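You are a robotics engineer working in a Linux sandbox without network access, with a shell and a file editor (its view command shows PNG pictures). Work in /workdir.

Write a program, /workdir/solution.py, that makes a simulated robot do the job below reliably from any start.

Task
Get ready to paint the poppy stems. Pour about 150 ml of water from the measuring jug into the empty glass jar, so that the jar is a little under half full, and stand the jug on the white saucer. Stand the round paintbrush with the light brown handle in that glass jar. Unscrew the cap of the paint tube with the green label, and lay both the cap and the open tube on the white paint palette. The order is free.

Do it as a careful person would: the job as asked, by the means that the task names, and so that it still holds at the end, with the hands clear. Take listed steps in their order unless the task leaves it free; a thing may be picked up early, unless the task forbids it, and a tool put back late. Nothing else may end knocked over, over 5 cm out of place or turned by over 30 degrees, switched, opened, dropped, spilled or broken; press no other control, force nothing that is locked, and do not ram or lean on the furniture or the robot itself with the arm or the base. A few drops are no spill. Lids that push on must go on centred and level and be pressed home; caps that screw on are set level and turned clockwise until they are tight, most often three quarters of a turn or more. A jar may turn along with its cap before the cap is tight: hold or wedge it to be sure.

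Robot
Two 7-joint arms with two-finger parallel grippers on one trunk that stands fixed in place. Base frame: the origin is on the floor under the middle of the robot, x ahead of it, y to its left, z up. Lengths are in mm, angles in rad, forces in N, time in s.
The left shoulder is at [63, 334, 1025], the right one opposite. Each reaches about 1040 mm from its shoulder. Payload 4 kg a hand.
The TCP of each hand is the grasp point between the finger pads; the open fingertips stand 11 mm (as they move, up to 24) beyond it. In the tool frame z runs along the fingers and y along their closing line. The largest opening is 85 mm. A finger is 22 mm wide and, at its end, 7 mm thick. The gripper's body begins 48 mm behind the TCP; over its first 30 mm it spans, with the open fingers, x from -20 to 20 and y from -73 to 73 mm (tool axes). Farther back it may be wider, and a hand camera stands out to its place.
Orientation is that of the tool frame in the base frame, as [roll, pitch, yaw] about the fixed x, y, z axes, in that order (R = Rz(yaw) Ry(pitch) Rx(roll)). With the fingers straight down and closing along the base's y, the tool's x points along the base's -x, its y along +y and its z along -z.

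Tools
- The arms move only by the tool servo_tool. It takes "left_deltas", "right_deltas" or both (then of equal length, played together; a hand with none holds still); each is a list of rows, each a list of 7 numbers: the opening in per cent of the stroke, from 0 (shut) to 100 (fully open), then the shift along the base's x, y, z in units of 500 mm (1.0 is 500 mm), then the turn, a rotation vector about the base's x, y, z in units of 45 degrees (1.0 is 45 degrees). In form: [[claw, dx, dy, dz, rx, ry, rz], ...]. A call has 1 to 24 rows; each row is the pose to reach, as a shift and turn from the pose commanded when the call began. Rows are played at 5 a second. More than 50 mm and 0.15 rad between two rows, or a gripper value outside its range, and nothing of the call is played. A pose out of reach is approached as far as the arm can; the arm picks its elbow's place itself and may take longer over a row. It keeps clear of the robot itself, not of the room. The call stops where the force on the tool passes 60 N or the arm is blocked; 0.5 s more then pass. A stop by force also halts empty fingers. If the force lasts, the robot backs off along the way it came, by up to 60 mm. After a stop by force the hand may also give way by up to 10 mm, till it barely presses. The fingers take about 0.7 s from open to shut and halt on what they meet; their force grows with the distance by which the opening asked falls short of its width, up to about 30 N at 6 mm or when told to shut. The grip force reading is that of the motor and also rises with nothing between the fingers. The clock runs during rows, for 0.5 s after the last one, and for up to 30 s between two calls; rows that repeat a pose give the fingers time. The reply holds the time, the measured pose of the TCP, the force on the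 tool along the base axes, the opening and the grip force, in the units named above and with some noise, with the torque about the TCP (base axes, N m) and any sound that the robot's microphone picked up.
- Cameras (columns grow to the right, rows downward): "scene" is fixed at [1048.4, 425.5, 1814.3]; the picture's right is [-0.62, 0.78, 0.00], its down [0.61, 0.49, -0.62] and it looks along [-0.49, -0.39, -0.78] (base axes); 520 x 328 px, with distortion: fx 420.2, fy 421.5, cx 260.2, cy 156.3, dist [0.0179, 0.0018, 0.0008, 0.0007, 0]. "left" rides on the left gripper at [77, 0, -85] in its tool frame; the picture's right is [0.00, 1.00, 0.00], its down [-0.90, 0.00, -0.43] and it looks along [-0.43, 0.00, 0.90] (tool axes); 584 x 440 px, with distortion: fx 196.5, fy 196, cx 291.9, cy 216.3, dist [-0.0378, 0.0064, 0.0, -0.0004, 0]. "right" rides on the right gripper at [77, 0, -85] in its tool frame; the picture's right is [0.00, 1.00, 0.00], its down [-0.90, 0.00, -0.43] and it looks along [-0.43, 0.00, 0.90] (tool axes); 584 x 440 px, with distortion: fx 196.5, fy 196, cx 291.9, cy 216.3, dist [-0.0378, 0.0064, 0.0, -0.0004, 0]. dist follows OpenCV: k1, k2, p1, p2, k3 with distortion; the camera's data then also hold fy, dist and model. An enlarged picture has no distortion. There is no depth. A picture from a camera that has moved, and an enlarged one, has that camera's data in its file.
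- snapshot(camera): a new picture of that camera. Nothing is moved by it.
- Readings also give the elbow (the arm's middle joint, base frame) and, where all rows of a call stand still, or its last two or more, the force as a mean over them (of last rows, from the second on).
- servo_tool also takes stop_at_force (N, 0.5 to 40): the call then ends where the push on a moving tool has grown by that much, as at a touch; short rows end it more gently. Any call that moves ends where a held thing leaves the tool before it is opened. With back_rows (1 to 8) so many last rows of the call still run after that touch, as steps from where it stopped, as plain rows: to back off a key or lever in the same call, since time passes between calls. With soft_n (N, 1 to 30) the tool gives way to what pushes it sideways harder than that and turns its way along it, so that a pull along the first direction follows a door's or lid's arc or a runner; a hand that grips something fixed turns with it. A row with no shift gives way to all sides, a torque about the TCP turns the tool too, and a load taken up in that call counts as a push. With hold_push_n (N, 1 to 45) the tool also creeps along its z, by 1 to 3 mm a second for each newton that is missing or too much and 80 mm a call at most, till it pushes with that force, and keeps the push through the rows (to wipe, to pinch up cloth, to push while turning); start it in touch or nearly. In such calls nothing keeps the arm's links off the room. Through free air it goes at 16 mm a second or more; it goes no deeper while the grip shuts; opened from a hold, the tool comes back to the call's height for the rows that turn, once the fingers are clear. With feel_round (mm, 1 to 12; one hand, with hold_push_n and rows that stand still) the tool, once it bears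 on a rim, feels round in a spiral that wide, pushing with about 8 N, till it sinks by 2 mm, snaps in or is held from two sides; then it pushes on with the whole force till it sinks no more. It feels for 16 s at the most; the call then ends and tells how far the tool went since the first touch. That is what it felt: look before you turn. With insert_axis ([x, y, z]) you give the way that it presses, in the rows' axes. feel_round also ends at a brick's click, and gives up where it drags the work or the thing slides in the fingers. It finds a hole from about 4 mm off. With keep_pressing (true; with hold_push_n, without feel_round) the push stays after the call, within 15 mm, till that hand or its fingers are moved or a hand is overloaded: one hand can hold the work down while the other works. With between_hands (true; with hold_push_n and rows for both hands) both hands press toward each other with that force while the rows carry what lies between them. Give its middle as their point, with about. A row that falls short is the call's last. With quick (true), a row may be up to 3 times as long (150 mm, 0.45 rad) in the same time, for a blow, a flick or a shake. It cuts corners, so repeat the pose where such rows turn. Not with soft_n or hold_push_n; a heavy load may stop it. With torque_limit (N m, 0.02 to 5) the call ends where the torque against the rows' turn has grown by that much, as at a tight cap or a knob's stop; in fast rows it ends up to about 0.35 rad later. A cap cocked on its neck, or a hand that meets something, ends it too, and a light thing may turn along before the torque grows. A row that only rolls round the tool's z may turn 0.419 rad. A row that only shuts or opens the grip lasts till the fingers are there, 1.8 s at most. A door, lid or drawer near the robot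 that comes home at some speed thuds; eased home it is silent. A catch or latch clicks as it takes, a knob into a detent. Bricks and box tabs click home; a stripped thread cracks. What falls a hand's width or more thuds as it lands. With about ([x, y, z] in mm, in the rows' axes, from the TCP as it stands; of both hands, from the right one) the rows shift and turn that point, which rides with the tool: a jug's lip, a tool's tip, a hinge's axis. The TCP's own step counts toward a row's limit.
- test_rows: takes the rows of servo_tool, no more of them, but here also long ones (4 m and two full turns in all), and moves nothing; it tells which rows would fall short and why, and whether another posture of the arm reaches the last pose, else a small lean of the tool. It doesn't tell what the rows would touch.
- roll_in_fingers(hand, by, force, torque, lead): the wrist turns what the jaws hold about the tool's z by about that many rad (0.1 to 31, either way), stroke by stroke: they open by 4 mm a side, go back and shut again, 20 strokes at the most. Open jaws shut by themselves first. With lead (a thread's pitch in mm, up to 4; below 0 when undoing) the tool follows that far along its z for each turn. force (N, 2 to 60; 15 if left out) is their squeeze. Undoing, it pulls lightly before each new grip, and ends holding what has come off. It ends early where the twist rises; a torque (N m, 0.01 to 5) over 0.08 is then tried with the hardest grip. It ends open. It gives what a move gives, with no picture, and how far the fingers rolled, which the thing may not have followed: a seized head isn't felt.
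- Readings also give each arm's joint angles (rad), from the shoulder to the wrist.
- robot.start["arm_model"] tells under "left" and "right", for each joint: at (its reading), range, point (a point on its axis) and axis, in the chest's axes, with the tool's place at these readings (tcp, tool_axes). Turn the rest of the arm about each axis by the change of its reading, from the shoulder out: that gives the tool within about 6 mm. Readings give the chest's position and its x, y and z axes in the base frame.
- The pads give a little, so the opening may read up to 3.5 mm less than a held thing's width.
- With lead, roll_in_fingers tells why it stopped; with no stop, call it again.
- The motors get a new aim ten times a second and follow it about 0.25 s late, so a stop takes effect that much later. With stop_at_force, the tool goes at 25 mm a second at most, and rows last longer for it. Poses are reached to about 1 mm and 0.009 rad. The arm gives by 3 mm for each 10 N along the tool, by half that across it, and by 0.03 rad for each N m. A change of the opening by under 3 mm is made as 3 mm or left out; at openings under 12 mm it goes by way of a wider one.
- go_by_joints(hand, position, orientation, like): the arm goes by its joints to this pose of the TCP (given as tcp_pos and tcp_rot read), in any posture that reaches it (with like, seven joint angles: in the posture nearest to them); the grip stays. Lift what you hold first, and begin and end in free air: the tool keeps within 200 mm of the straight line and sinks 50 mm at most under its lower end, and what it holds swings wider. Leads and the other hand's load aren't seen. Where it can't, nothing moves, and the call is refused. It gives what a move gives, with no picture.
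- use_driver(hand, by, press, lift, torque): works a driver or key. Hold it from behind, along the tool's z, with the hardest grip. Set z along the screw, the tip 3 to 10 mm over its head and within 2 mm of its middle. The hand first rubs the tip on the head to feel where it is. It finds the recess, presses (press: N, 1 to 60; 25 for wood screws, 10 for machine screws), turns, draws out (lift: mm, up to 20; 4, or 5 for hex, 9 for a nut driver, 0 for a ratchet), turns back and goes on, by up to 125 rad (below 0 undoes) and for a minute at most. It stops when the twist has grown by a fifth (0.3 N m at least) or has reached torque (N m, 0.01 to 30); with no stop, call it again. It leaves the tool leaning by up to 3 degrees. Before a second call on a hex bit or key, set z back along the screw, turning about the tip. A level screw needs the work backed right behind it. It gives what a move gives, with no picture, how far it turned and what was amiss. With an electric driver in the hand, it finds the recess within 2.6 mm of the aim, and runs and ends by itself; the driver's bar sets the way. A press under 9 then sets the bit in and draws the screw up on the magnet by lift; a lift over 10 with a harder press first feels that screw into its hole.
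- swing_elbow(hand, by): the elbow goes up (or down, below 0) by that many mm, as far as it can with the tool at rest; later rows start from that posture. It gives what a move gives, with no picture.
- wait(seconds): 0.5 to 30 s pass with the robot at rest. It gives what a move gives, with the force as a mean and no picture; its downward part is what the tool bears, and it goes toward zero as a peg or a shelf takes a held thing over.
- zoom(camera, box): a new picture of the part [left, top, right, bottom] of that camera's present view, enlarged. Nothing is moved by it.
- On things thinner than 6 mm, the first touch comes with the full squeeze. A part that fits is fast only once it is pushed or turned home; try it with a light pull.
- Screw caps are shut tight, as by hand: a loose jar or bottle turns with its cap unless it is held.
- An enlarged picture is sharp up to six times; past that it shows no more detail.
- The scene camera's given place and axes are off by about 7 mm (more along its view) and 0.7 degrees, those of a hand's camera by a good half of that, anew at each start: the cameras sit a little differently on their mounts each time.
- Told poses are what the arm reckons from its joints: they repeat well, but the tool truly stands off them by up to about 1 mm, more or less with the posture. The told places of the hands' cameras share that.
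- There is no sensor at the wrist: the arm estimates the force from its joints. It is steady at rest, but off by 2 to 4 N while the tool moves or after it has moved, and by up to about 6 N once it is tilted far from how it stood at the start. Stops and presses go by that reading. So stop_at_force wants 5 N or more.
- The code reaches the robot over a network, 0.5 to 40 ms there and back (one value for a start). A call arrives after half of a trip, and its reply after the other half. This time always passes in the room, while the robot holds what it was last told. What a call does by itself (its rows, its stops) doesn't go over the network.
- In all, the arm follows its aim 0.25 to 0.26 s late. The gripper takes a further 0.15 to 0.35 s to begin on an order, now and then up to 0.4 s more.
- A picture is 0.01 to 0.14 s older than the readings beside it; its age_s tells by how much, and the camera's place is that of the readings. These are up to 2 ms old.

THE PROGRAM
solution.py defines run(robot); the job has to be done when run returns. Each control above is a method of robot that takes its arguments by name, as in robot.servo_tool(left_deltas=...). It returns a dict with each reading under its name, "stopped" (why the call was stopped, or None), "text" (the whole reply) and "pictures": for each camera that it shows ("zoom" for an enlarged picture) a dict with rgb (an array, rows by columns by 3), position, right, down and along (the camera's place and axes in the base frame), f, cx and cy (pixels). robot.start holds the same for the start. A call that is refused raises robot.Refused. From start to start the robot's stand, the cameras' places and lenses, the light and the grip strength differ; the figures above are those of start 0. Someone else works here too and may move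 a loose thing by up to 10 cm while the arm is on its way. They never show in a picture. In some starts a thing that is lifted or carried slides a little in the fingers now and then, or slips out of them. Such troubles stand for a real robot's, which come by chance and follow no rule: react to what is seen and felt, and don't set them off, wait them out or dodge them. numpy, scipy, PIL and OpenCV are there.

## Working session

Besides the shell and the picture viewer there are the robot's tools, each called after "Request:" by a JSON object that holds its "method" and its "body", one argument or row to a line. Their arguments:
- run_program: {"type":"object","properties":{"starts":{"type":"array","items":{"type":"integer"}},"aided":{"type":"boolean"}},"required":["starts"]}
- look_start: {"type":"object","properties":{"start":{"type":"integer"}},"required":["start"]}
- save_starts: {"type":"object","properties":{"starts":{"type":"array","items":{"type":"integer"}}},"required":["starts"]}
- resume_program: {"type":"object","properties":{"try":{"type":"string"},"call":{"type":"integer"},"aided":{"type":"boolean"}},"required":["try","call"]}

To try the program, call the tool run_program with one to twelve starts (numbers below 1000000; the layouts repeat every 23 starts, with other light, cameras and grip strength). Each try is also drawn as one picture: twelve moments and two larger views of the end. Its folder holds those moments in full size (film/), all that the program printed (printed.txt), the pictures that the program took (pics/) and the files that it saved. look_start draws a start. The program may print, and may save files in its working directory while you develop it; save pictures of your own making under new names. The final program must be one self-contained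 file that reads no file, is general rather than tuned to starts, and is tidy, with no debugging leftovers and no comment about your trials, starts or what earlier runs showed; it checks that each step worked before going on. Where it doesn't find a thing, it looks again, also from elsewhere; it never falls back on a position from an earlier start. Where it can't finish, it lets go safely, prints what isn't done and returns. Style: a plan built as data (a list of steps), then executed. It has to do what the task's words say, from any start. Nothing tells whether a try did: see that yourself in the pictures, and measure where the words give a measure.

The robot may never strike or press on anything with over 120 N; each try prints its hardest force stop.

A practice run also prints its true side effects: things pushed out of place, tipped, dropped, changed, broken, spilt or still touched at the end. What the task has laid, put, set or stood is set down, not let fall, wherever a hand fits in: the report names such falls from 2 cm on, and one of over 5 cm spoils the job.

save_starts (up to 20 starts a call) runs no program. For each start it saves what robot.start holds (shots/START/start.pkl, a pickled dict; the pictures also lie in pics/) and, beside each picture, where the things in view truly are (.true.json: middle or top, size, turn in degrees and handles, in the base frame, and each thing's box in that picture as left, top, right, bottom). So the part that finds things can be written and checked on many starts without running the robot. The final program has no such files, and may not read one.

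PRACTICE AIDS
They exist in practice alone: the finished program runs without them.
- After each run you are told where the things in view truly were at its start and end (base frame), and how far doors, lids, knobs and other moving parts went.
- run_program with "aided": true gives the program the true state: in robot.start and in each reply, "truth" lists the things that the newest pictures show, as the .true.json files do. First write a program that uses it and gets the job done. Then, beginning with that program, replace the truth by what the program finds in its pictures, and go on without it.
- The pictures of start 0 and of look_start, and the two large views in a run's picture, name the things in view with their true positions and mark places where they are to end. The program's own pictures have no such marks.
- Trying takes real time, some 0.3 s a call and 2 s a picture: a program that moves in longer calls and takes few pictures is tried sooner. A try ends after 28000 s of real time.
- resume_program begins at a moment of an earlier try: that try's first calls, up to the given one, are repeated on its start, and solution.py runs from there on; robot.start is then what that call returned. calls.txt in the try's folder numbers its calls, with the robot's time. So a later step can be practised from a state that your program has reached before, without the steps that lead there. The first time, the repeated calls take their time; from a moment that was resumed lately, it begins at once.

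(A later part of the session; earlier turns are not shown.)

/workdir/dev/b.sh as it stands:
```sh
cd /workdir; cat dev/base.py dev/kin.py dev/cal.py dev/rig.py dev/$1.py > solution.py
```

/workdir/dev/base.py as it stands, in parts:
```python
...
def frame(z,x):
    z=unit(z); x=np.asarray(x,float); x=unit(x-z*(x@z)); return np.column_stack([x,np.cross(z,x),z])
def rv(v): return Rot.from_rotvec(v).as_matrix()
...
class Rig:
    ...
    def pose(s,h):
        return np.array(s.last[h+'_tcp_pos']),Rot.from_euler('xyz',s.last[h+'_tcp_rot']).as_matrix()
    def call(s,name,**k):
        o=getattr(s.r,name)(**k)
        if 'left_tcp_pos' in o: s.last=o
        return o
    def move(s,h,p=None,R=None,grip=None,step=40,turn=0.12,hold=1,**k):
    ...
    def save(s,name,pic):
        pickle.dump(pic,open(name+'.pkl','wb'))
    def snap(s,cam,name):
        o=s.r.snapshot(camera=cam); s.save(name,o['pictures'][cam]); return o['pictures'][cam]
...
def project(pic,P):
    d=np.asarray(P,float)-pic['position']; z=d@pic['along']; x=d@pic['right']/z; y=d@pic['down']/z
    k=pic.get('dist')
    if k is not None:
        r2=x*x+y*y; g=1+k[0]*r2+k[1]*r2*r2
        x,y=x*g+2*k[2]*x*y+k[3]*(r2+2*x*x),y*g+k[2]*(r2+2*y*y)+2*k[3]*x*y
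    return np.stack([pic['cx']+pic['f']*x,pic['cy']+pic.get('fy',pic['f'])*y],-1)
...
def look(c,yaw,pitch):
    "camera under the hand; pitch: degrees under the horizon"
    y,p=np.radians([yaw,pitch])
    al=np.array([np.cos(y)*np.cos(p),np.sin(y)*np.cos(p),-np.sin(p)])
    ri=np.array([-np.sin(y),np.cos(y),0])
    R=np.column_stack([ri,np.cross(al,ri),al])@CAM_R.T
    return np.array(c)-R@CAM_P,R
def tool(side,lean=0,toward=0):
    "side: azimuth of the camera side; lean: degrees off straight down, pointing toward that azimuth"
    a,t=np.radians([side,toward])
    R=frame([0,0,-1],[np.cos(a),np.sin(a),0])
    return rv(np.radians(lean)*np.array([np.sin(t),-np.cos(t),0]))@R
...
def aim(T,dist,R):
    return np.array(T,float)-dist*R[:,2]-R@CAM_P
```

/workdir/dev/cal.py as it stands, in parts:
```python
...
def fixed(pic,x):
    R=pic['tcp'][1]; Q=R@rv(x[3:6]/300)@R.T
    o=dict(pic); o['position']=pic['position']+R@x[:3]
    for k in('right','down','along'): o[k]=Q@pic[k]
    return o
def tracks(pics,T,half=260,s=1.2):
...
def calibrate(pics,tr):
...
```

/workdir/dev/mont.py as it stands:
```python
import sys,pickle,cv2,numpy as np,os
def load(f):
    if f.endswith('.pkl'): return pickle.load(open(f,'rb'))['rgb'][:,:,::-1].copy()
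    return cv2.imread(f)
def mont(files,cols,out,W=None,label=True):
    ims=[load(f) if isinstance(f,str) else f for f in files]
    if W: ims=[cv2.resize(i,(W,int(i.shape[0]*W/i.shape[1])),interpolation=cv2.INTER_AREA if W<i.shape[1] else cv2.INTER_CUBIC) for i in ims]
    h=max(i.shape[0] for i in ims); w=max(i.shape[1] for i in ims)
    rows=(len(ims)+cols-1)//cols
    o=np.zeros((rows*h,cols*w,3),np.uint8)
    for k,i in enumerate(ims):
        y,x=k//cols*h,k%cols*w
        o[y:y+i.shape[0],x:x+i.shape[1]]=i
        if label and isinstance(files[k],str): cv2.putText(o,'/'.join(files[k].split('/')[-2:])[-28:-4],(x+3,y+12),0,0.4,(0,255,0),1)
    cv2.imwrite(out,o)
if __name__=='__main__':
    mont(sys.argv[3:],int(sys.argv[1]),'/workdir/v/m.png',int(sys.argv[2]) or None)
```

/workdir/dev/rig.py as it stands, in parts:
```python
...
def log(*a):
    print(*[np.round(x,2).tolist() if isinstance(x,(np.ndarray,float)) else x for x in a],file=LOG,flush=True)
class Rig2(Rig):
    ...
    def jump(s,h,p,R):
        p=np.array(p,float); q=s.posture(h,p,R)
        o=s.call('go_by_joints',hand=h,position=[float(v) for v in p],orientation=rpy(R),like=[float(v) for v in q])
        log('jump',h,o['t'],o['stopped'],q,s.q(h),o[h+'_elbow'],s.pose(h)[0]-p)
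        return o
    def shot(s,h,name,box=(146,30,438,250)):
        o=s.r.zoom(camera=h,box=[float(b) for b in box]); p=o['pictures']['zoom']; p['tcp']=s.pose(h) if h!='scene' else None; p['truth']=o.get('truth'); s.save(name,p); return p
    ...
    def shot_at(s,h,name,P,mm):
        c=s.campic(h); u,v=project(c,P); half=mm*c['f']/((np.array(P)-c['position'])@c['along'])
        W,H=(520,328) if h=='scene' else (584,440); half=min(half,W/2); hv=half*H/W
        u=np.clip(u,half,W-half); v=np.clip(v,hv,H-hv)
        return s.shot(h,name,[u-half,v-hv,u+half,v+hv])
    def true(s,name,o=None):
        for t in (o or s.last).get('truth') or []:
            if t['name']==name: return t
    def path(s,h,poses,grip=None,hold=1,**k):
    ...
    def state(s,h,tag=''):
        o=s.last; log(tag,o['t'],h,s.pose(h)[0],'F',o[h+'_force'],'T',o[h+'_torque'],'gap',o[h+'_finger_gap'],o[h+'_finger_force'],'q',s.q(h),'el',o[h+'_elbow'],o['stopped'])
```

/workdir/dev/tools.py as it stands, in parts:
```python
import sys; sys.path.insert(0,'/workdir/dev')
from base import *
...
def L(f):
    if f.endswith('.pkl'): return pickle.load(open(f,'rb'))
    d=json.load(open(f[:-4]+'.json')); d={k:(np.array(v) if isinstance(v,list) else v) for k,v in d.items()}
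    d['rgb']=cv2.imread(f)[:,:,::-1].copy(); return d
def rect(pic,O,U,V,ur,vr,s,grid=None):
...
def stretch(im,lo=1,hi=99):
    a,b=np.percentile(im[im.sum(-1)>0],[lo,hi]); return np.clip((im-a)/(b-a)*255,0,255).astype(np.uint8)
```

View /workdir/v/m.png

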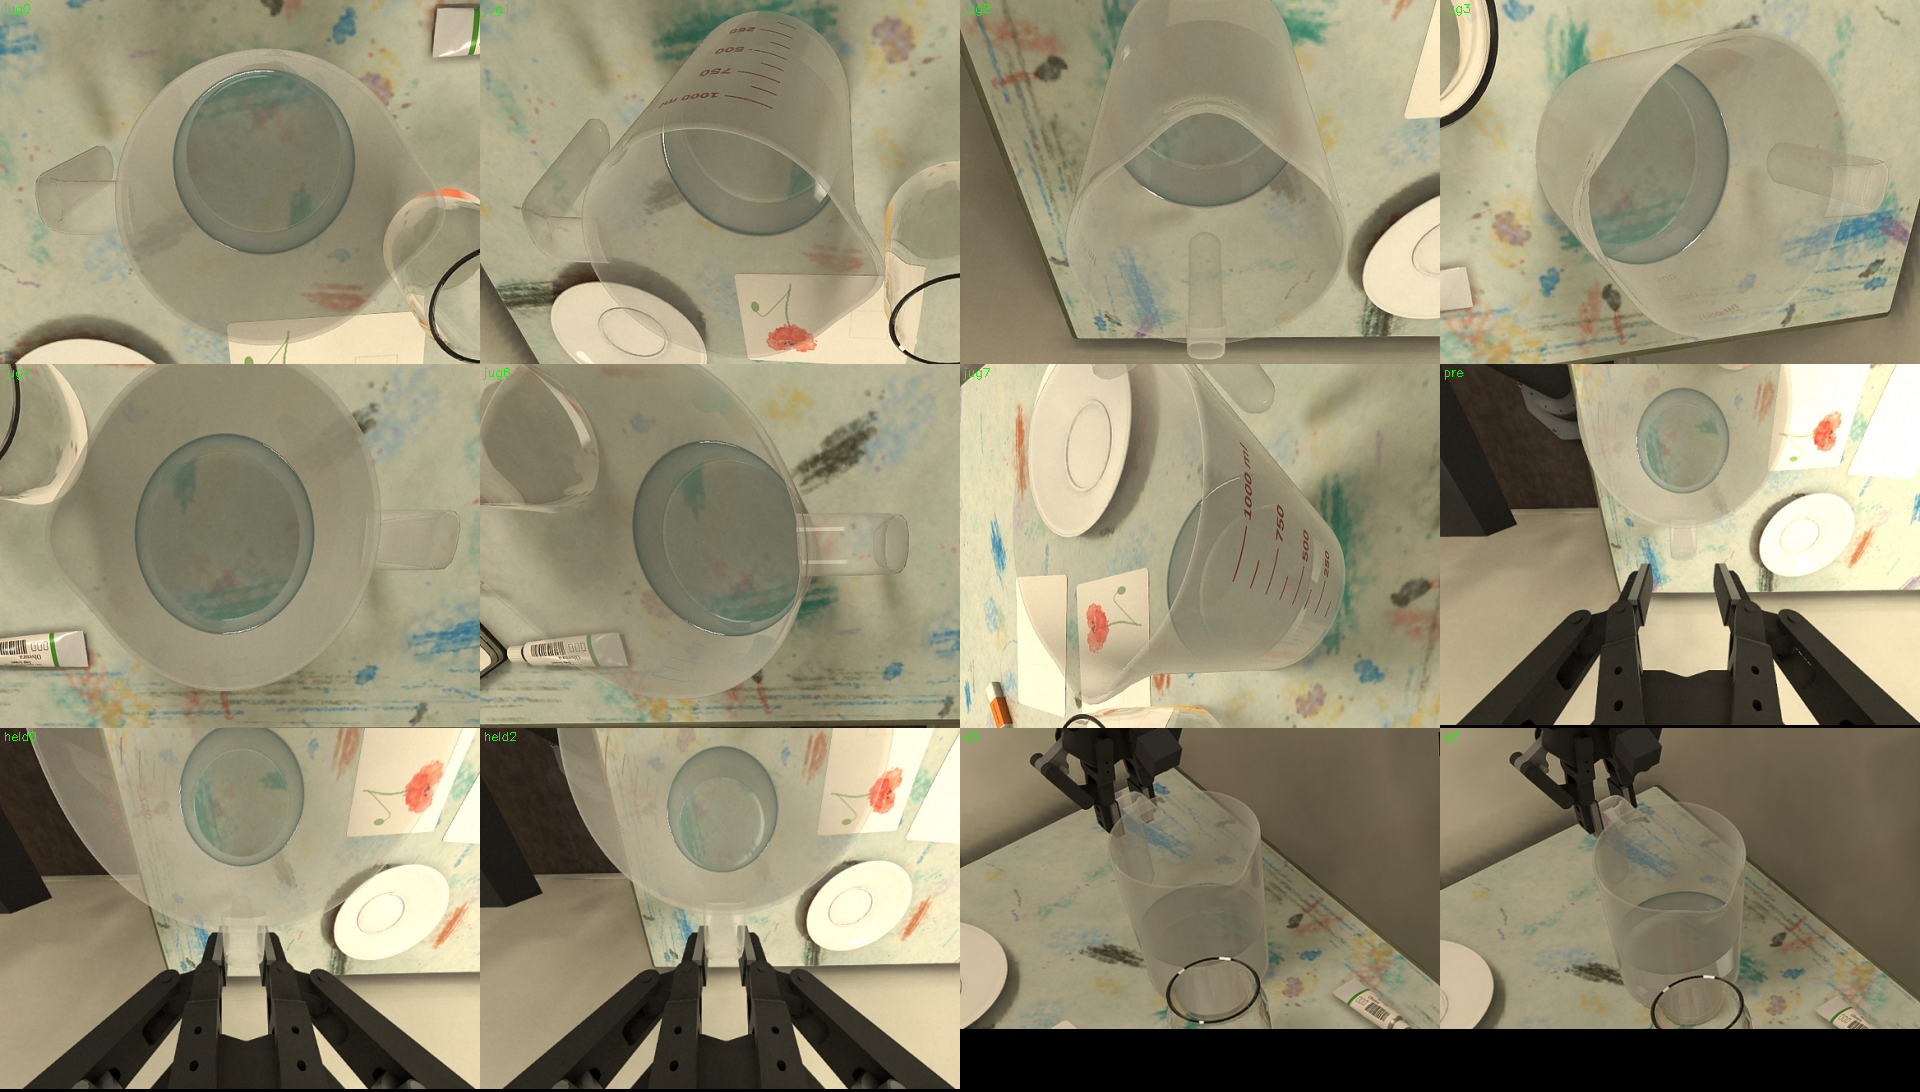

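```bash
cd /workdir && cat > dev/e5.py <<'EOF'
def run(robot):
    g=Rig2(robot); g.scene={k:v for k,v in robot.start['pictures']['scene'].items() if k!='dist'}
    g.jump('left',[480,250,1100],tool(180))
    g.jump('right',[480,-200,1100],tool(180))
    def tr(tag):
        t=g.true('measuring jug'); log(tag,t['centre'],t['yaw'],t['tilt'],t['foot_top_z'],t['handles'])
    for name,R,r,z,op in(('A',tool(90),95,858,55),('B',tool(90,18,90),93,850,55),('C',tool(180),80,876,75),('D',tool(180),80,866,75)):
        t=g.true('measuring jug'); a=np.radians(t['yaw']); u=np.array([np.cos(a),np.sin(a),0])
        J=np.array(t['centre'])*[1,1,0]-15*u
        H=J+r*u+[0,0,z]; R=rv([0,0,a+np.pi/2])@R
        g.jump('right',H-R[:,2]*110,R)
        g.move('right',H-R[:,2]*60,R,grip=op)
        g.move('right',H,R,step=15,stop_at_force=12); g.state('right',name+' down'); H=g.pose('right')[0]
        g.move('right',H,R,grip=0,hold=5); g.state('right','shut'); tr('shut')
        g.move('right',H+[0,0,25],R,step=5); g.state('right','lift'); tr('lift')
        g.snap('right',name+'h'); g.shot_at('scene',name+'s',H+[0,50,0],150)
        g.call('wait',seconds=3); tr('wait')
        g.move('right',H,R,step=5); tr('set')
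        g.move('right',H,R,grip=op,hold=5); g.move('right',H-R[:,2]*90,R); tr('free')
EOF
bash dev/b.sh e5
```

```text
(no output)
```

Request:
{"method": "run_program", "body": {
  "starts": [1],
  "aided": true
}}

```text
start 1: the program ran to its end; ended at 94 s after 46 calls; force stops 0; side effects: none; picture: runs/009_start1/film.png
truly, at the start (base frame, mm): measuring jug middle [530.0, -345.0, 822.0], turned -90.0 degrees; glass jar middle [590.0, -210.0, 802.0], turned -90.0 degrees; saucer middle [730.0, -460.0, 760.0], turned -90.0 degrees; round paintbrush middle [528.0, -76.0, 769.0], turned 168.0 degrees; sap green paint tube middle [461.0, -193.0, 757.0], turned 1.0 degrees; paint palette middle [467.0, 316.0, 765.0], turned -84.0 degrees; poppy page middle [539.0, 19.0, 765.0], turned to -0.0 degrees (shut 0.0, open 160.0); sketchbook middle [533.0, 30.0, 761.0], turned -61.0 degrees; tube cap middle [460.0, -154.0, 759.0], turned 1.0 degrees
truly, at the end (base frame, mm): measuring jug middle [533.0, -353.0, 822.0], turned -92.0 degrees; glass jar middle [590.0, -210.0, 802.0], turned -90.0 degrees; saucer middle [730.0, -460.0, 760.0], turned -90.0 degrees; round paintbrush middle [528.0, -76.0, 769.0], turned 168.0 degrees; sap green paint tube middle [461.0, -193.0, 757.0], turned 1.0 degrees; paint palette middle [467.0, 316.0, 765.0], turned -84.0 degrees; poppy study card middle [700.0, -280.0, 750.0], turned -86.0 degrees; tube cap middle [460.0, -154.0, 759.0], turned 1.0 degrees; palette lid middle [466.0, 312.0, 754.0], turned -84.0 degrees; terracotta water pot middle [695.0, 230.0, 795.0], turned -90.0 degrees; blank watercolour card middle [830.0, -290.0, 750.0], turned -93.0 degrees; sketchbook middle [533.0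, 30.0, 761.0], turned -61.0 degrees; poppy page middle [539.0, 19.0, 765.0], turned to -0.0 degrees (shut 0.0, open 160.0); violet paint tube middle [712.0, 125.0, 760.0], turned 6.0 degrees; cobalt blue paint tube middle [739.0, 128.0, 765.0], turned -41.0 degrees
truly, parts that move: poppy page turns from 0 (shut) to 160 (open) degrees: -0 at the start, -0 to -0 on the way, -0 at the end; bamboo slats turns from 115 (shut) to 0 (open) degrees: 115.5 at the start, 115.5 to 115.5 on the way, 115.5 at the end
```

```bash
cd /workdir; d=$(ls -d runs/*|tail -1); grep -v jump $d/log.txt | sed 's/ q \[.*\] / /' | cut -c1-250; cd $d; python3 ../../dev/mont.py 4 480 {A,B,C,D}s.pkl {A,B,C,D}h.pkl
```

```text
A down 16.0 right [529.9, -424.6, 857.6] F [0.4, 0.2, 1.2] T [0.1, 0.16, 0.1] gap 47.4 0.1 None
shut 17.8 right [529.9, -424.9, 858.0] F [0.3, 0.8, 0.3] T [0.07, 0.37, 0.12] gap 21.8 25.7 None
shut [530.0, -345.0, 823.0] -90.0 0 [750.0, 895.0] [[530.0, -426.0, 830.0]]
lift 19.5 right [530.5, -424.7, 881.7] F [1.8, 0.7, -3.5] T [-0.07, 0.27, 0.05] gap 21.8 25.9 None
lift [530.0, -349.0, 832.0] -90.0 10 [745.0, 919.0] [[530.0, -426.0, 853.0]]
wait [530.0, -349.0, 832.0] -90.0 10 [745.0, 919.0] [[530.0, -426.0, 854.0]]
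set [531.0, -345.0, 823.0] -91.0 0 [750.0, 895.0] [[530.0, -425.0, 830.0]]
free [531.0, -345.0, 822.0] -91.0 0 [750.0, 895.0] [[530.0, -425.0, 830.0]]
B down 34.0 right [530.4, -423.2, 849.6] F [1.1, -1.0, 0.6] T [0.16, 0.2, 0.0] gap 46.2 0.0 None
shut 35.7 right [530.1, -423.3, 849.9] F [0.0, -0.9, 1.6] T [0.1, 0.06, 0.11] gap 21.8 25.9 None
shut [531.0, -345.0, 823.0] -91.0 0 [750.0, 895.0] [[530.0, -425.0, 830.0]]
lift 37.6 right [530.8, -424.0, 874.9] F [1.3, -1.5, -1.3] T [0.1, 0.24, 0.24] gap 21.8 25.7 None
lift [532.0, -347.0, 833.0] -91.0 11 [745.0, 920.0] [[531.0, -425.0, 855.0]]
wait [532.0, -347.0, 833.0] -91.0 11 [745.0, 920.0] [[531.0, -425.0, 855.0]]
set [532.0, -344.0, 823.0] -91.0 0 [750.0, 895.0] [[530.0, -425.0, 830.0]]
free [532.0, -344.0, 822.0] -92.0 0 [750.0, 895.0] [[530.0, -425.0, 830.0]]
C down 65.3 right [529.7, -409.8, 876.5] F [0.7, -0.1, -0.1] T [0.03, 0.15, 0.21] gap 63.6 0.1 None
shut 67.0 right [529.8, -408.8, 877.1] F [1.7, 1.1, 2.5] T [0.04, 0.05, 0.18] gap 48.8 25.9 None
shut [532.0, -346.0, 823.0] -91.0 1 [749.0, 897.0] [[530.0, -427.0, 829.0]]
lift 68.8 right [529.7, -410.4, 900.3] F [0.2, 0.3, -5.2] T [-0.31, 0.17, 0.15] gap 48.8 25.5 None
lift [532.0, -349.0, 844.0] -91.0 0 [771.0, 918.0] [[530.0, -429.0, 852.0]]
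wait [532.0, -349.0, 845.0] -91.0 0 [771.0, 918.0] [[530.0, -429.0, 852.0]]
set [533.0, -348.0, 823.0] -92.0 0 [750.0, 896.0] [[531.0, -429.0, 830.0]]
free [533.0, -348.0, 822.0] -92.0 0 [750.0, 895.0] [[531.0, -428.0, 830.0]]
D down 82.3 right [530.7, -413.8, 866.3] F [0.3, 0.6, 0.4] T [0.03, 0.01, 0.04] gap 64.4 0.0 None
shut 84.0 right [531.1, -412.8, 867.3] F [1.6, 0.0, 3.2] T [0.33, 0.2, -0.04] gap 49.2 25.2 None
shut [533.0, -351.0, 822.0] -92.0 0 [750.0, 895.0] [[531.0, -432.0, 830.0]]
lift 85.8 right [530.1, -414.5, 889.9] F [1.3, 0.6, -3.8] T [-0.45, 0.22, 0.1] gap 48.8 24.5 None
lift [532.0, -354.0, 843.0] -92.0 2 [767.0, 919.0] [[530.0, -434.0, 853.0]]
wait [533.0, -354.0, 843.0] -92.0 2 [767.0, 919.0] [[530.0, -434.0, 853.0]]
set [533.0, -352.0, 823.0] -92.0 1 [750.0, 897.0] [[531.0, -432.0, 831.0]]
free [533.0, -353.0, 822.0] -92.0 0 [750.0, 895.0] [[530.0, -433.0, 830.0]]
```

View /workdir/v/m.png

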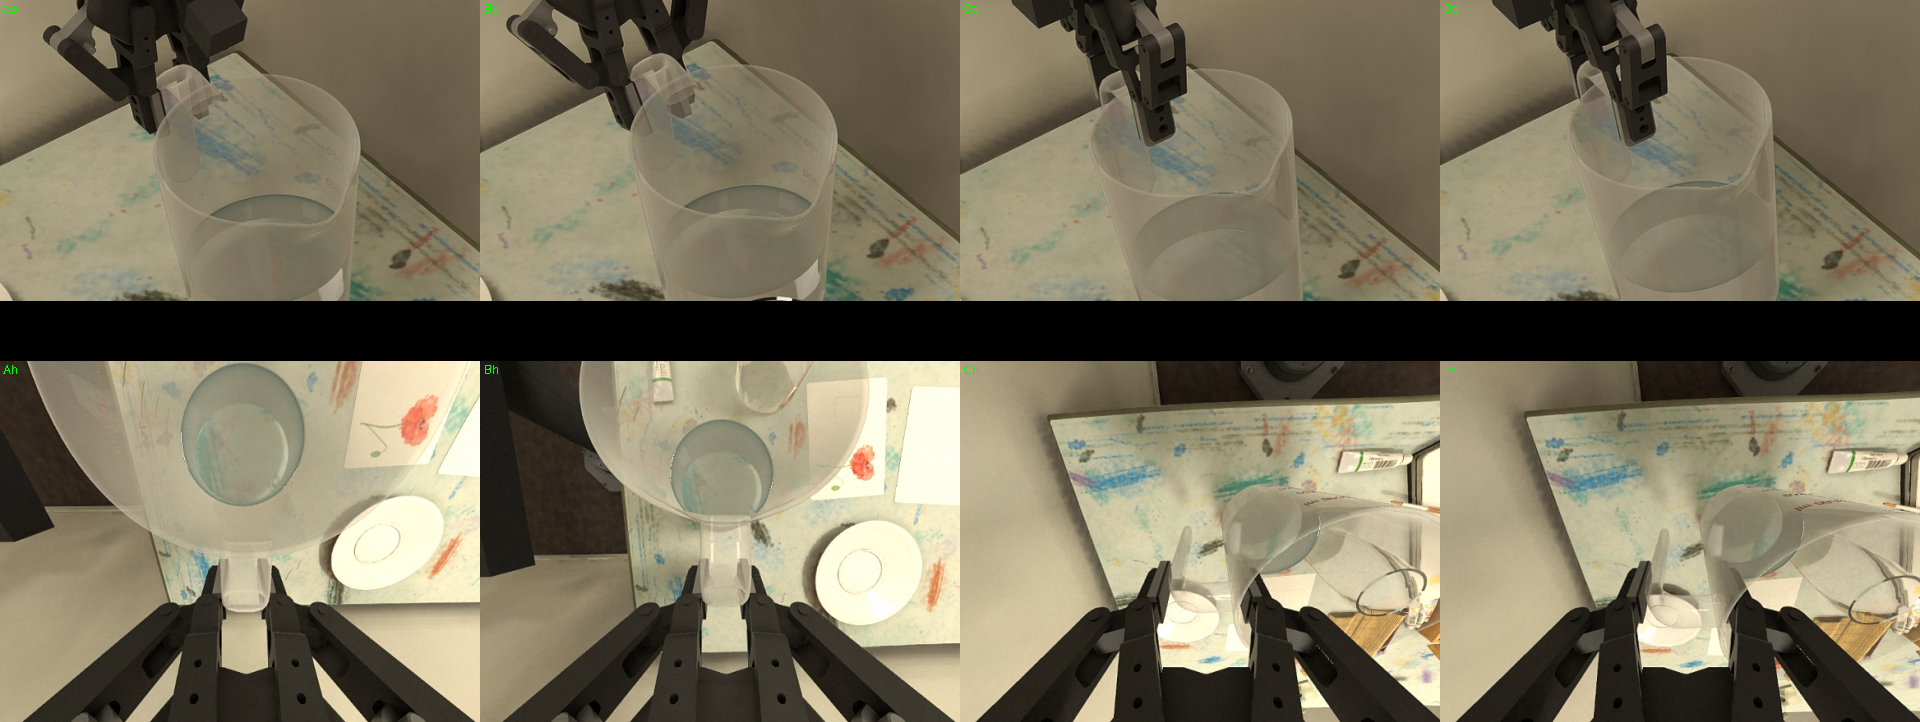

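```bash
cd /workdir && cat >> dev/tools.py <<'EOF'
exec(open('/workdir/dev/kin.py').read()); exec(open('/workdir/dev/cal.py').read())
np.set_printoptions(precision=2,suppress=True,linewidth=200)
def draw(pic,curves,scale=1,col=(0,255,0)):
    im=stretch(pic['rgb'][:,:,::-1],0.5,99.5); im=cv2.resize(im,None,fx=scale,fy=scale,interpolation=cv2.INTER_CUBIC)
    for c in curves:
        for u,v in project(pic,c):
            u,v=int(round((u+.5)*scale-.5)),int(round((v+.5)*scale-.5))
            if 0<=u<im.shape[1] and 0<=v<im.shape[0]: im[v,u]=col; im[v,max(u-1,0)]=col
    return im
EOF
python3 - <<'EOF'
import sys,time; sys.path.insert(0,'/workdir/dev')
from tools import *
pics=[L(f'runs/008_start1/right{k}.pkl') for k in range(8)]
tr=tracks(pics,[560,-300,750])
x,X,e=calibrate(pics,tr); g=(e<1)&(abs(X[:,2]-np.median(X[:,2]))<3)
print(len(tr),x,np.median(e),np.median(X[g,2]))
np.save('runs/008_start1/xr.npy',x)
ps=[fixed(L(f'runs/008_start1/jug{k}.pkl'),x) for k in range(8)]
ims=[rect(ps[k],[530,-330,895],[0,1,0],[1,0,0],(-110,85),(-70,70),3.2,10) for k in (0,4,3)]
ims+=[rect(ps[k],[530,-330,750],[0,1,0],[0,0,-1],(-110,85),(-150,-10),3.2,10) for k in (1,)]
# unrolled wall
for k in (7,1):
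    a=np.radians(np.arange(-70,50,0.2)); h=np.arange(150,10,-1/3.2)
    r=(50.5+9.5*h/145)[:,None]
    P=np.stack([530-r*np.cos(a),-330-r*np.sin(a),750+h[:,None]+0*a],-1)
    uv=project(ps[k],P).astype(np.float32); im=cv2.remap(ps[k]['rgb'][:,:,::-1],uv[...,0],uv[...,1],cv2.INTER_CUBIC).copy()
    for hh in range(20,150,10): cv2.putText(im,f'- {hh}',(0,int((150-hh)*3.2)+3),0,0.35,(0,255,255),1)
    for aa in range(-60,50,10): cv2.putText(im,f'|{aa}',((aa+70)*5,10),0,0.35,(0,255,255),1)
    ims.append(im)
mont([stretch(i) for i in ims],3,'v/m.png')
EOF
```

```text
547 [-0.61 -1.57  5.9   0.66 -3.92  2.02] 0.5299035577439679 751.1914501763715
```

View /workdir/v/m.png

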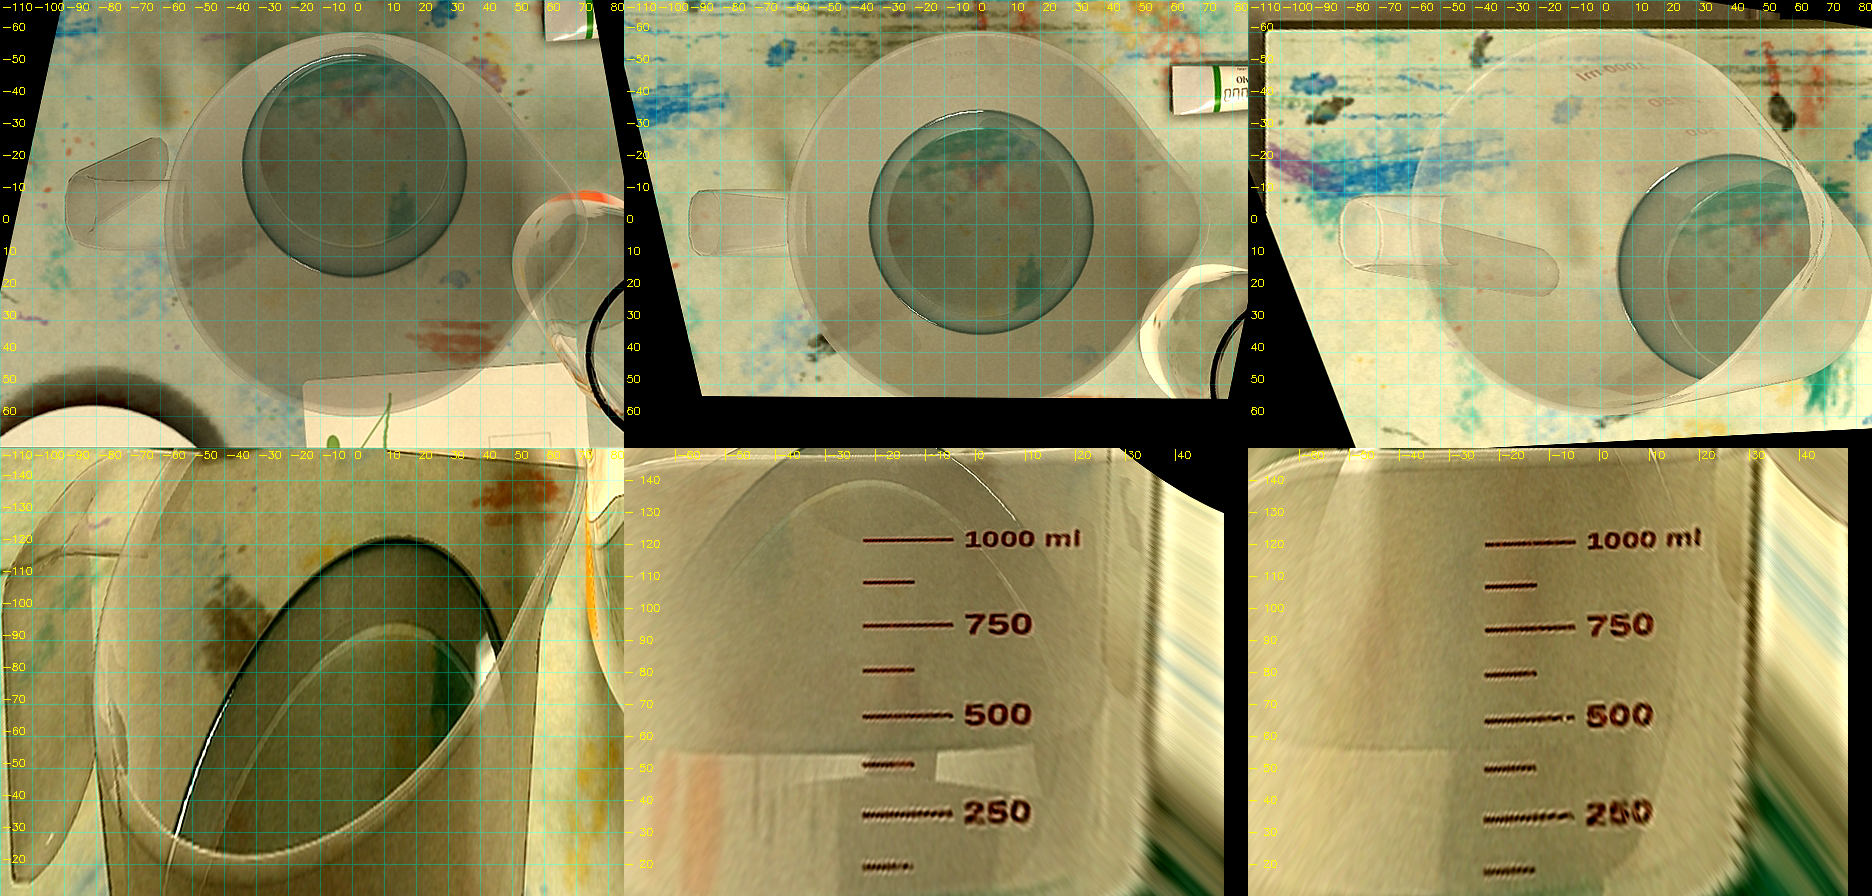

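```bash
cd /workdir && cat > dev/vol.py <<'EOF'
def jug_r(h): return 47.6+0.0615*h
def jug_volume(h):
    z=np.linspace(2.5,h,50); return np.trapezoid(np.pi*jug_r(z)**2,z)/1000
def retained(tilt,lip=69.):
    t=np.radians(tilt); z=np.linspace(2.5,145,200); r=jug_r(z)
    edge=np.clip((lip-(145-z)/np.tan(t))/r,-1,1)
    return np.trapezoid(r*r*(np.arccos(edge)-edge*np.sqrt(1-edge**2)),z)/1000
EOF
python3 -c "
import numpy as np
exec(open('dev/vol.py').read())
print([round(jug_volume(h)) for h in (19.2,35.6,51.2,66.3,80.7,95,108.2,121.5,56)])
for t in range(40,85,5): print(t,round(retained(t)),round(retained(t,57)))
"
cat > dev/e6.py <<'EOF'
def run(robot):
    g=Rig2(robot); g.scene={k:v for k,v in robot.start['pictures']['scene'].items() if k!='dist'}
    g.jump('left',[480,250,1100],tool(170))
    g.jump('right',[480,-200,1100],tool(0))
    def tr(tag):
        t=g.true('measuring jug'); log(tag,t and (t['centre'],t['yaw'],t['tilt'],t['foot_top_z'],t['handles']))
    t=g.true('measuring jug'); a=np.radians(t['yaw']); u=np.array([np.cos(a),np.sin(a),0])
    jar=np.array(g.true('glass jar')['centre'])*[1,1,0]+[0,0,855]
    sau=np.array(g.true('saucer')['centre'])*[1,1,0]+[0,0,750]
    J=np.array(t['centre'])*[1,1,0]-15*u+[0,0,750]
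    def top(P,name,d=300):
        R=tool(0); g.jump('right',aim(P,d,R),R); g.shot_at('right',name,P,100)
    top(J+[0,0,60],'jugtop0')
    g.shot('right','fing85',(195,200,389,346))
    H=J+78*u+[0,0,126]; R=tool(0)
    g.jump('right',H+[0,0,110],R)
    g.move('right',H+[0,0,60],R,grip=75)
    g.move('right',H,R,step=15,stop_at_force=12)
    g.move('right',H,R,grip=0,hold=5); g.state('right','shut'); tr('shut'); g.snap('right','h0')
    RJ=frame([0,0,1],-u); hp=RJ.T@(H-J); hR=RJ.T@R; LIP=np.array([71.,0,145])
    def at(tilt,phi=100):
        Q=rv([0,0,np.radians(phi)])@rv([0,np.radians(tilt),0]); d=np.array([np.cos(np.radians(phi)),np.sin(np.radians(phi)),0])
        lip=jar+d*np.interp(tilt,[0,30,48],[-60,-30,-8])+[0,0,np.interp(tilt,[0,30,48,60],[70,45,25,16])]
        return lip+Q@(hp-LIP),Q@hR
    g.move('right',H+[0,0,30],R,step=8); tr('lift')
    g.move('right',*at(0),step=15,turn=.05); tr('at')
    g.path('right',[at(t) for t in np.arange(2,50.1,2)]); tr('50'); g.state('right')
    p,Rl=look(jar+[-170,110,0],-33,12); g.jump('left',p,Rl); g.snap('left','lfull')
    cur=50
    for t in (54,58,61,64,67,70,73):
        g.path('right',[at(x) for x in np.arange(cur+.5,t+.1,.5)],hold=1); cur=t
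        g.shot_at('left',f'p{t}a',jar-[0,0,30],110)
        g.call('wait',seconds=2); tr(t); g.state('right')
        g.shot_at('left',f'p{t}b',jar-[0,0,55],80); g.snap('right',f'h{t}')
    g.path('right',[at(t) for t in np.arange(cur-2,-.1,-2)]+[at(0)]); tr('back')
    for k,(c,pi) in enumerate((([-170,110,-30],5),([-150,100,50],30),([-120,80,110],50))):
        p,Rl=look(jar+c,-33,pi); g.jump('left',p,Rl); g.shot_at('left',f'q{k}',jar-[0,0,55],80)
    g.jump('left',[480,250,1100],tool(170))
    Q=np.eye(3); P=sau+Q@hp
    g.move('right',P+[0,0,50],Q@hR,step=15,turn=.07); tr('over'); g.state('right')
    g.move('right',P-[0,0,3],Q@hR,step=5,stop_at_force=7); tr('down'); g.state('right')
    g.move('right',grip=75,hold=5); tr('open'); g.move('right',P+[0,0,100],Q@hR); tr('free')
    top(sau+[0,0,60],'jugtop1',270); tr('end'); top(jar-[0,0,60],'jartop',250)
    g.move('right',grip=0,hold=6); g.shot('right','fing0',(195,200,389,346))
EOF
bash dev/b.sh e6
```

```text
[122, 247, 371, 496, 619, 745, 865, 990, 410]
40 685 775
45 592 697
50 485 607
55 366 501
60 256 388
65 161 283
70 85 189
75 29 109
80 1 45
```

Request:
{"method": "run_program", "body": {
  "starts": [1],
  "aided": true
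}}

```text
start 1: the program ran to its end; ended at 113 s after 71 calls; force stops 0; side effects: none; picture: runs/010_start1/film.png
truly, at the start (base frame, mm): measuring jug middle [530.0, -345.0, 822.0], turned -90.0 degrees; glass jar middle [590.0, -210.0, 802.0], turned -90.0 degrees; saucer middle [730.0, -460.0, 760.0], turned -90.0 degrees; round paintbrush middle [528.0, -76.0, 769.0], turned 168.0 degrees; sap green paint tube middle [461.0, -193.0, 757.0], turned 1.0 degrees; paint palette middle [467.0, 316.0, 765.0], turned -84.0 degrees; poppy page middle [539.0, 19.0, 765.0], turned to -0.0 degrees (shut 0.0, open 160.0); sketchbook middle [533.0, 30.0, 761.0], turned -61.0 degrees; tube cap middle [460.0, -154.0, 759.0], turned 1.0 degrees
truly, at the end (base frame, mm): measuring jug middle [713.0, -461.0, 834.0], turned 180.0 degrees; glass jar middle [590.0, -210.0, 802.0], turned -90.0 degrees; saucer middle [730.0, -460.0, 760.0], turned -90.0 degrees; round paintbrush middle [528.0, -76.0, 769.0], turned 168.0 degrees; sap green paint tube middle [461.0, -193.0, 757.0], turned 1.0 degrees; paint palette middle [467.0, 316.0, 765.0], turned -84.0 degrees; tube cap middle [460.0, -154.0, 759.0], turned 1.0 degrees; poppy study card middle [700.0, -280.0, 750.0], turned -86.0 degrees; poppy page middle [539.0, 19.0, 765.0], turned to -0.0 degrees (shut 0.0, open 160.0); sketchbook middle [533.0, 30.0, 761.0], turned -61.0 degrees; palette lid middle [466.0, 312.0, 754.0], turned -84.0 degrees; terracotta water pot middle [695.0, 230.0, 795.0], turned -90.0 degrees; blank watercolour card middle [830.0, -290.0, 750.0], turned -93.0 degrees; deep yellow paint tube middle [757.0, 27.0, 755.0], turned -75.0 degrees; orange paint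 tube middle [737.0, 55.0, 754.0], turned -82.0 degrees; lemon yellow paint tube middle [752.0, 44.0, 757.0], turned -80.0 degrees
truly, parts that move: poppy page turns from 0 (shut) to 160 (open) degrees: -0 at the start, -0 to -0 on the way, -0 at the end; bamboo slats turns from 115 (shut) to 0 (open) degrees: 115.5 at the start, 115.5 to 115.5 on the way, 115.5 at the end; bamboo slats turns from 115 (shut) to 0 (open) degrees: 115.5 at the start, 115.5 to 115.5 on the way, 115.5 at the end; bamboo slats turns from 62 (shut) to 0 (open) degrees: 62.3 at the start, 62.3 to 62.3 on the way, 62.3 at the end; bamboo slats turns from 30 (shut) to 0 (open) degrees: 2.3 at the start, 2.3 to 2.3 on the way, 2.3 at the end; bamboo slats turns from 30 (shut) to 0 (open) degrees: 0 at the start, 0 to 0 on the way, 0 at the end; bamboo slats turns from 30 (shut) to 0 (open) degrees: -0 at the start, -0 to -0 on the way, -0 at the end
STOPPED stopped in row 9 (right hand): the force on the tool changed by as much as was asked; the commanded pose now lies on the row's line, as far along as the tool got
```

```bash
cd /workdir; d=$(ls -d runs/*|tail -1); grep -v jump $d/log.txt | sed 's/ F .* gap/ /' | cut -c1-200; cd $d; python3 -c "
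import sys; sys.path.insert(0,'/workdir/dev')
from tools import *
fs='p61a p64a p67a p73a p61b p67b p70b p73b q0 q1 q2 jartop'.split()
mont([load(f+'.pkl')[::-1,::-1].copy() for f in fs],4,'/workdir/v/m.png',480)"
```

```text
shut 21.1 right [529.6, -408.2, 876.8]  48.8 26.2 q [-0.12, 0.57, 0.07, 1.66, -0.05, 0.91, 0.21] el [285.0, -363.9, 1379.0] None
shut ([530.0, -346.0, 823.0], -90.0, 0, [750.0, 896.0], [[529.0, -427.0, 830.0]])
lift ([531.0, -348.0, 850.0], -90.0, 1, [775.0, 924.0], [[530.0, -428.0, 858.0]])
at ([616.0, -355.0, 851.0], -80.0, 1, [777.0, 925.0], [[630.0, -434.0, 859.0]])
50 ([610.0, -330.0, 897.0], -80.0, 51, [783.0, 1010.0], [[618.0, -374.0, 964.0]])
 31.1 right [609.6, -326.1, 979.4]  48.5 25.9 q [0.65, 0.77, 0.39, 1.34, 0.61, 1.3, -0.4] el [298.0, -158.0, 1326.0] None
54 ([612.0, -329.0, 902.0], -80.0, 55, [789.0, 1015.0], [[619.0, -368.0, 972.0]])
 42.3 right [610.1, -319.3, 984.6]  48.5 25.8 q [0.69, 0.8, 0.42, 1.33, 0.65, 1.33, -0.44] el [298.2, -140.9, 1316.1] None
58 ([609.0, -326.0, 907.0], -80.0, 59, [795.0, 1019.0], [[615.0, -361.0, 980.0]])
 47.2 right [607.0, -311.7, 988.7]  48.5 25.4 q [0.73, 0.83, 0.44, 1.31, 0.67, 1.37, -0.46] el [297.1, -125.9, 1305.9] None
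61 ([611.0, -324.0, 912.0], -81.0, 62, [801.0, 1023.0], [[616.0, -355.0, 986.0]])
 51.8 right [607.0, -304.9, 992.6]  48.5 25.2 q [0.76, 0.86, 0.45, 1.3, 0.7, 1.4, -0.48] el [295.9, -114.2, 1297.9] None
64 ([610.0, -323.0, 917.0], -80.0, 65, [808.0, 1026.0], [[615.0, -350.0, 993.0]])
 56.4 right [606.4, -299.8, 996.6]  48.5 25.2 q [0.78, 0.89, 0.47, 1.29, 0.72, 1.43, -0.5] el [295.9, -103.2, 1289.0] None
67 ([609.0, -320.0, 922.0], -80.0, 68, [815.0, 1030.0], [[613.0, -342.0, 1000.0]])
 61.0 right [604.3, -292.1, 1000.2]  48.5 25.3 q [0.81, 0.92, 0.48, 1.28, 0.74, 1.46, -0.52] el [295.1, -91.2, 1279.0] None
70 ([610.0, -317.0, 928.0], -81.0, 71, [823.0, 1034.0], [[612.0, -336.0, 1007.0]])
 65.6 right [603.8, -285.4, 1005.0]  48.5 24.6 q [0.83, 0.94, 0.49, 1.26, 0.76, 1.49, -0.53] el [295.0, -81.1, 1270.1] None
73 ([608.0, -315.0, 933.0], -80.0, 74, [830.0, 1036.0], [[610.0, -329.0, 1012.0]])
 70.2 right [601.3, -279.2, 1007.7]  48.5 24.4 q [0.86, 0.97, 0.51, 1.25, 0.78, 1.52, -0.54] el [293.1, -71.0, 1260.1] None
back ([616.0, -355.0, 850.0], -80.0, 1, [775.0, 925.0], [[630.0, -434.0, 859.0]])
over ([713.0, -460.0, 869.0], 180.0, 1, [795.0, 944.0], [[633.0, -460.0, 878.0]])
 96.8 right [651.8, -460.1, 925.0]  48.5 25.2 q [-0.03, 0.82, 0.43, 1.04, -0.32, 1.34, -1.16] el [369.0, -346.2, 1310.0] None
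down ([713.0, -460.0, 835.0], 180.0, 1, [760.0, 909.0], [[633.0, -460.0, 843.0]])
 99.1 right [651.4, -460.0, 890.3]  48.5 25.4 q [-0.03, 0.85, 0.42, 1.11, -0.33, 1.24, -1.15] el [377.1, -345.0, 1301.9] stopped in row 9 (right hand): the force on the tool changed by as much as was 
open ([713.0, -461.0, 834.0], 180.0, 2, [759.0, 910.0], [[633.0, -460.0, 844.0]])
free ([713.0, -461.0, 834.0], 180.0, 2, [759.0, 910.0], [[633.0, -460.0, 844.0]])
end ([713.0, -461.0, 834.0], 180.0, 2, [759.0, 910.0], [[633.0, -460.0, 844.0]])
```

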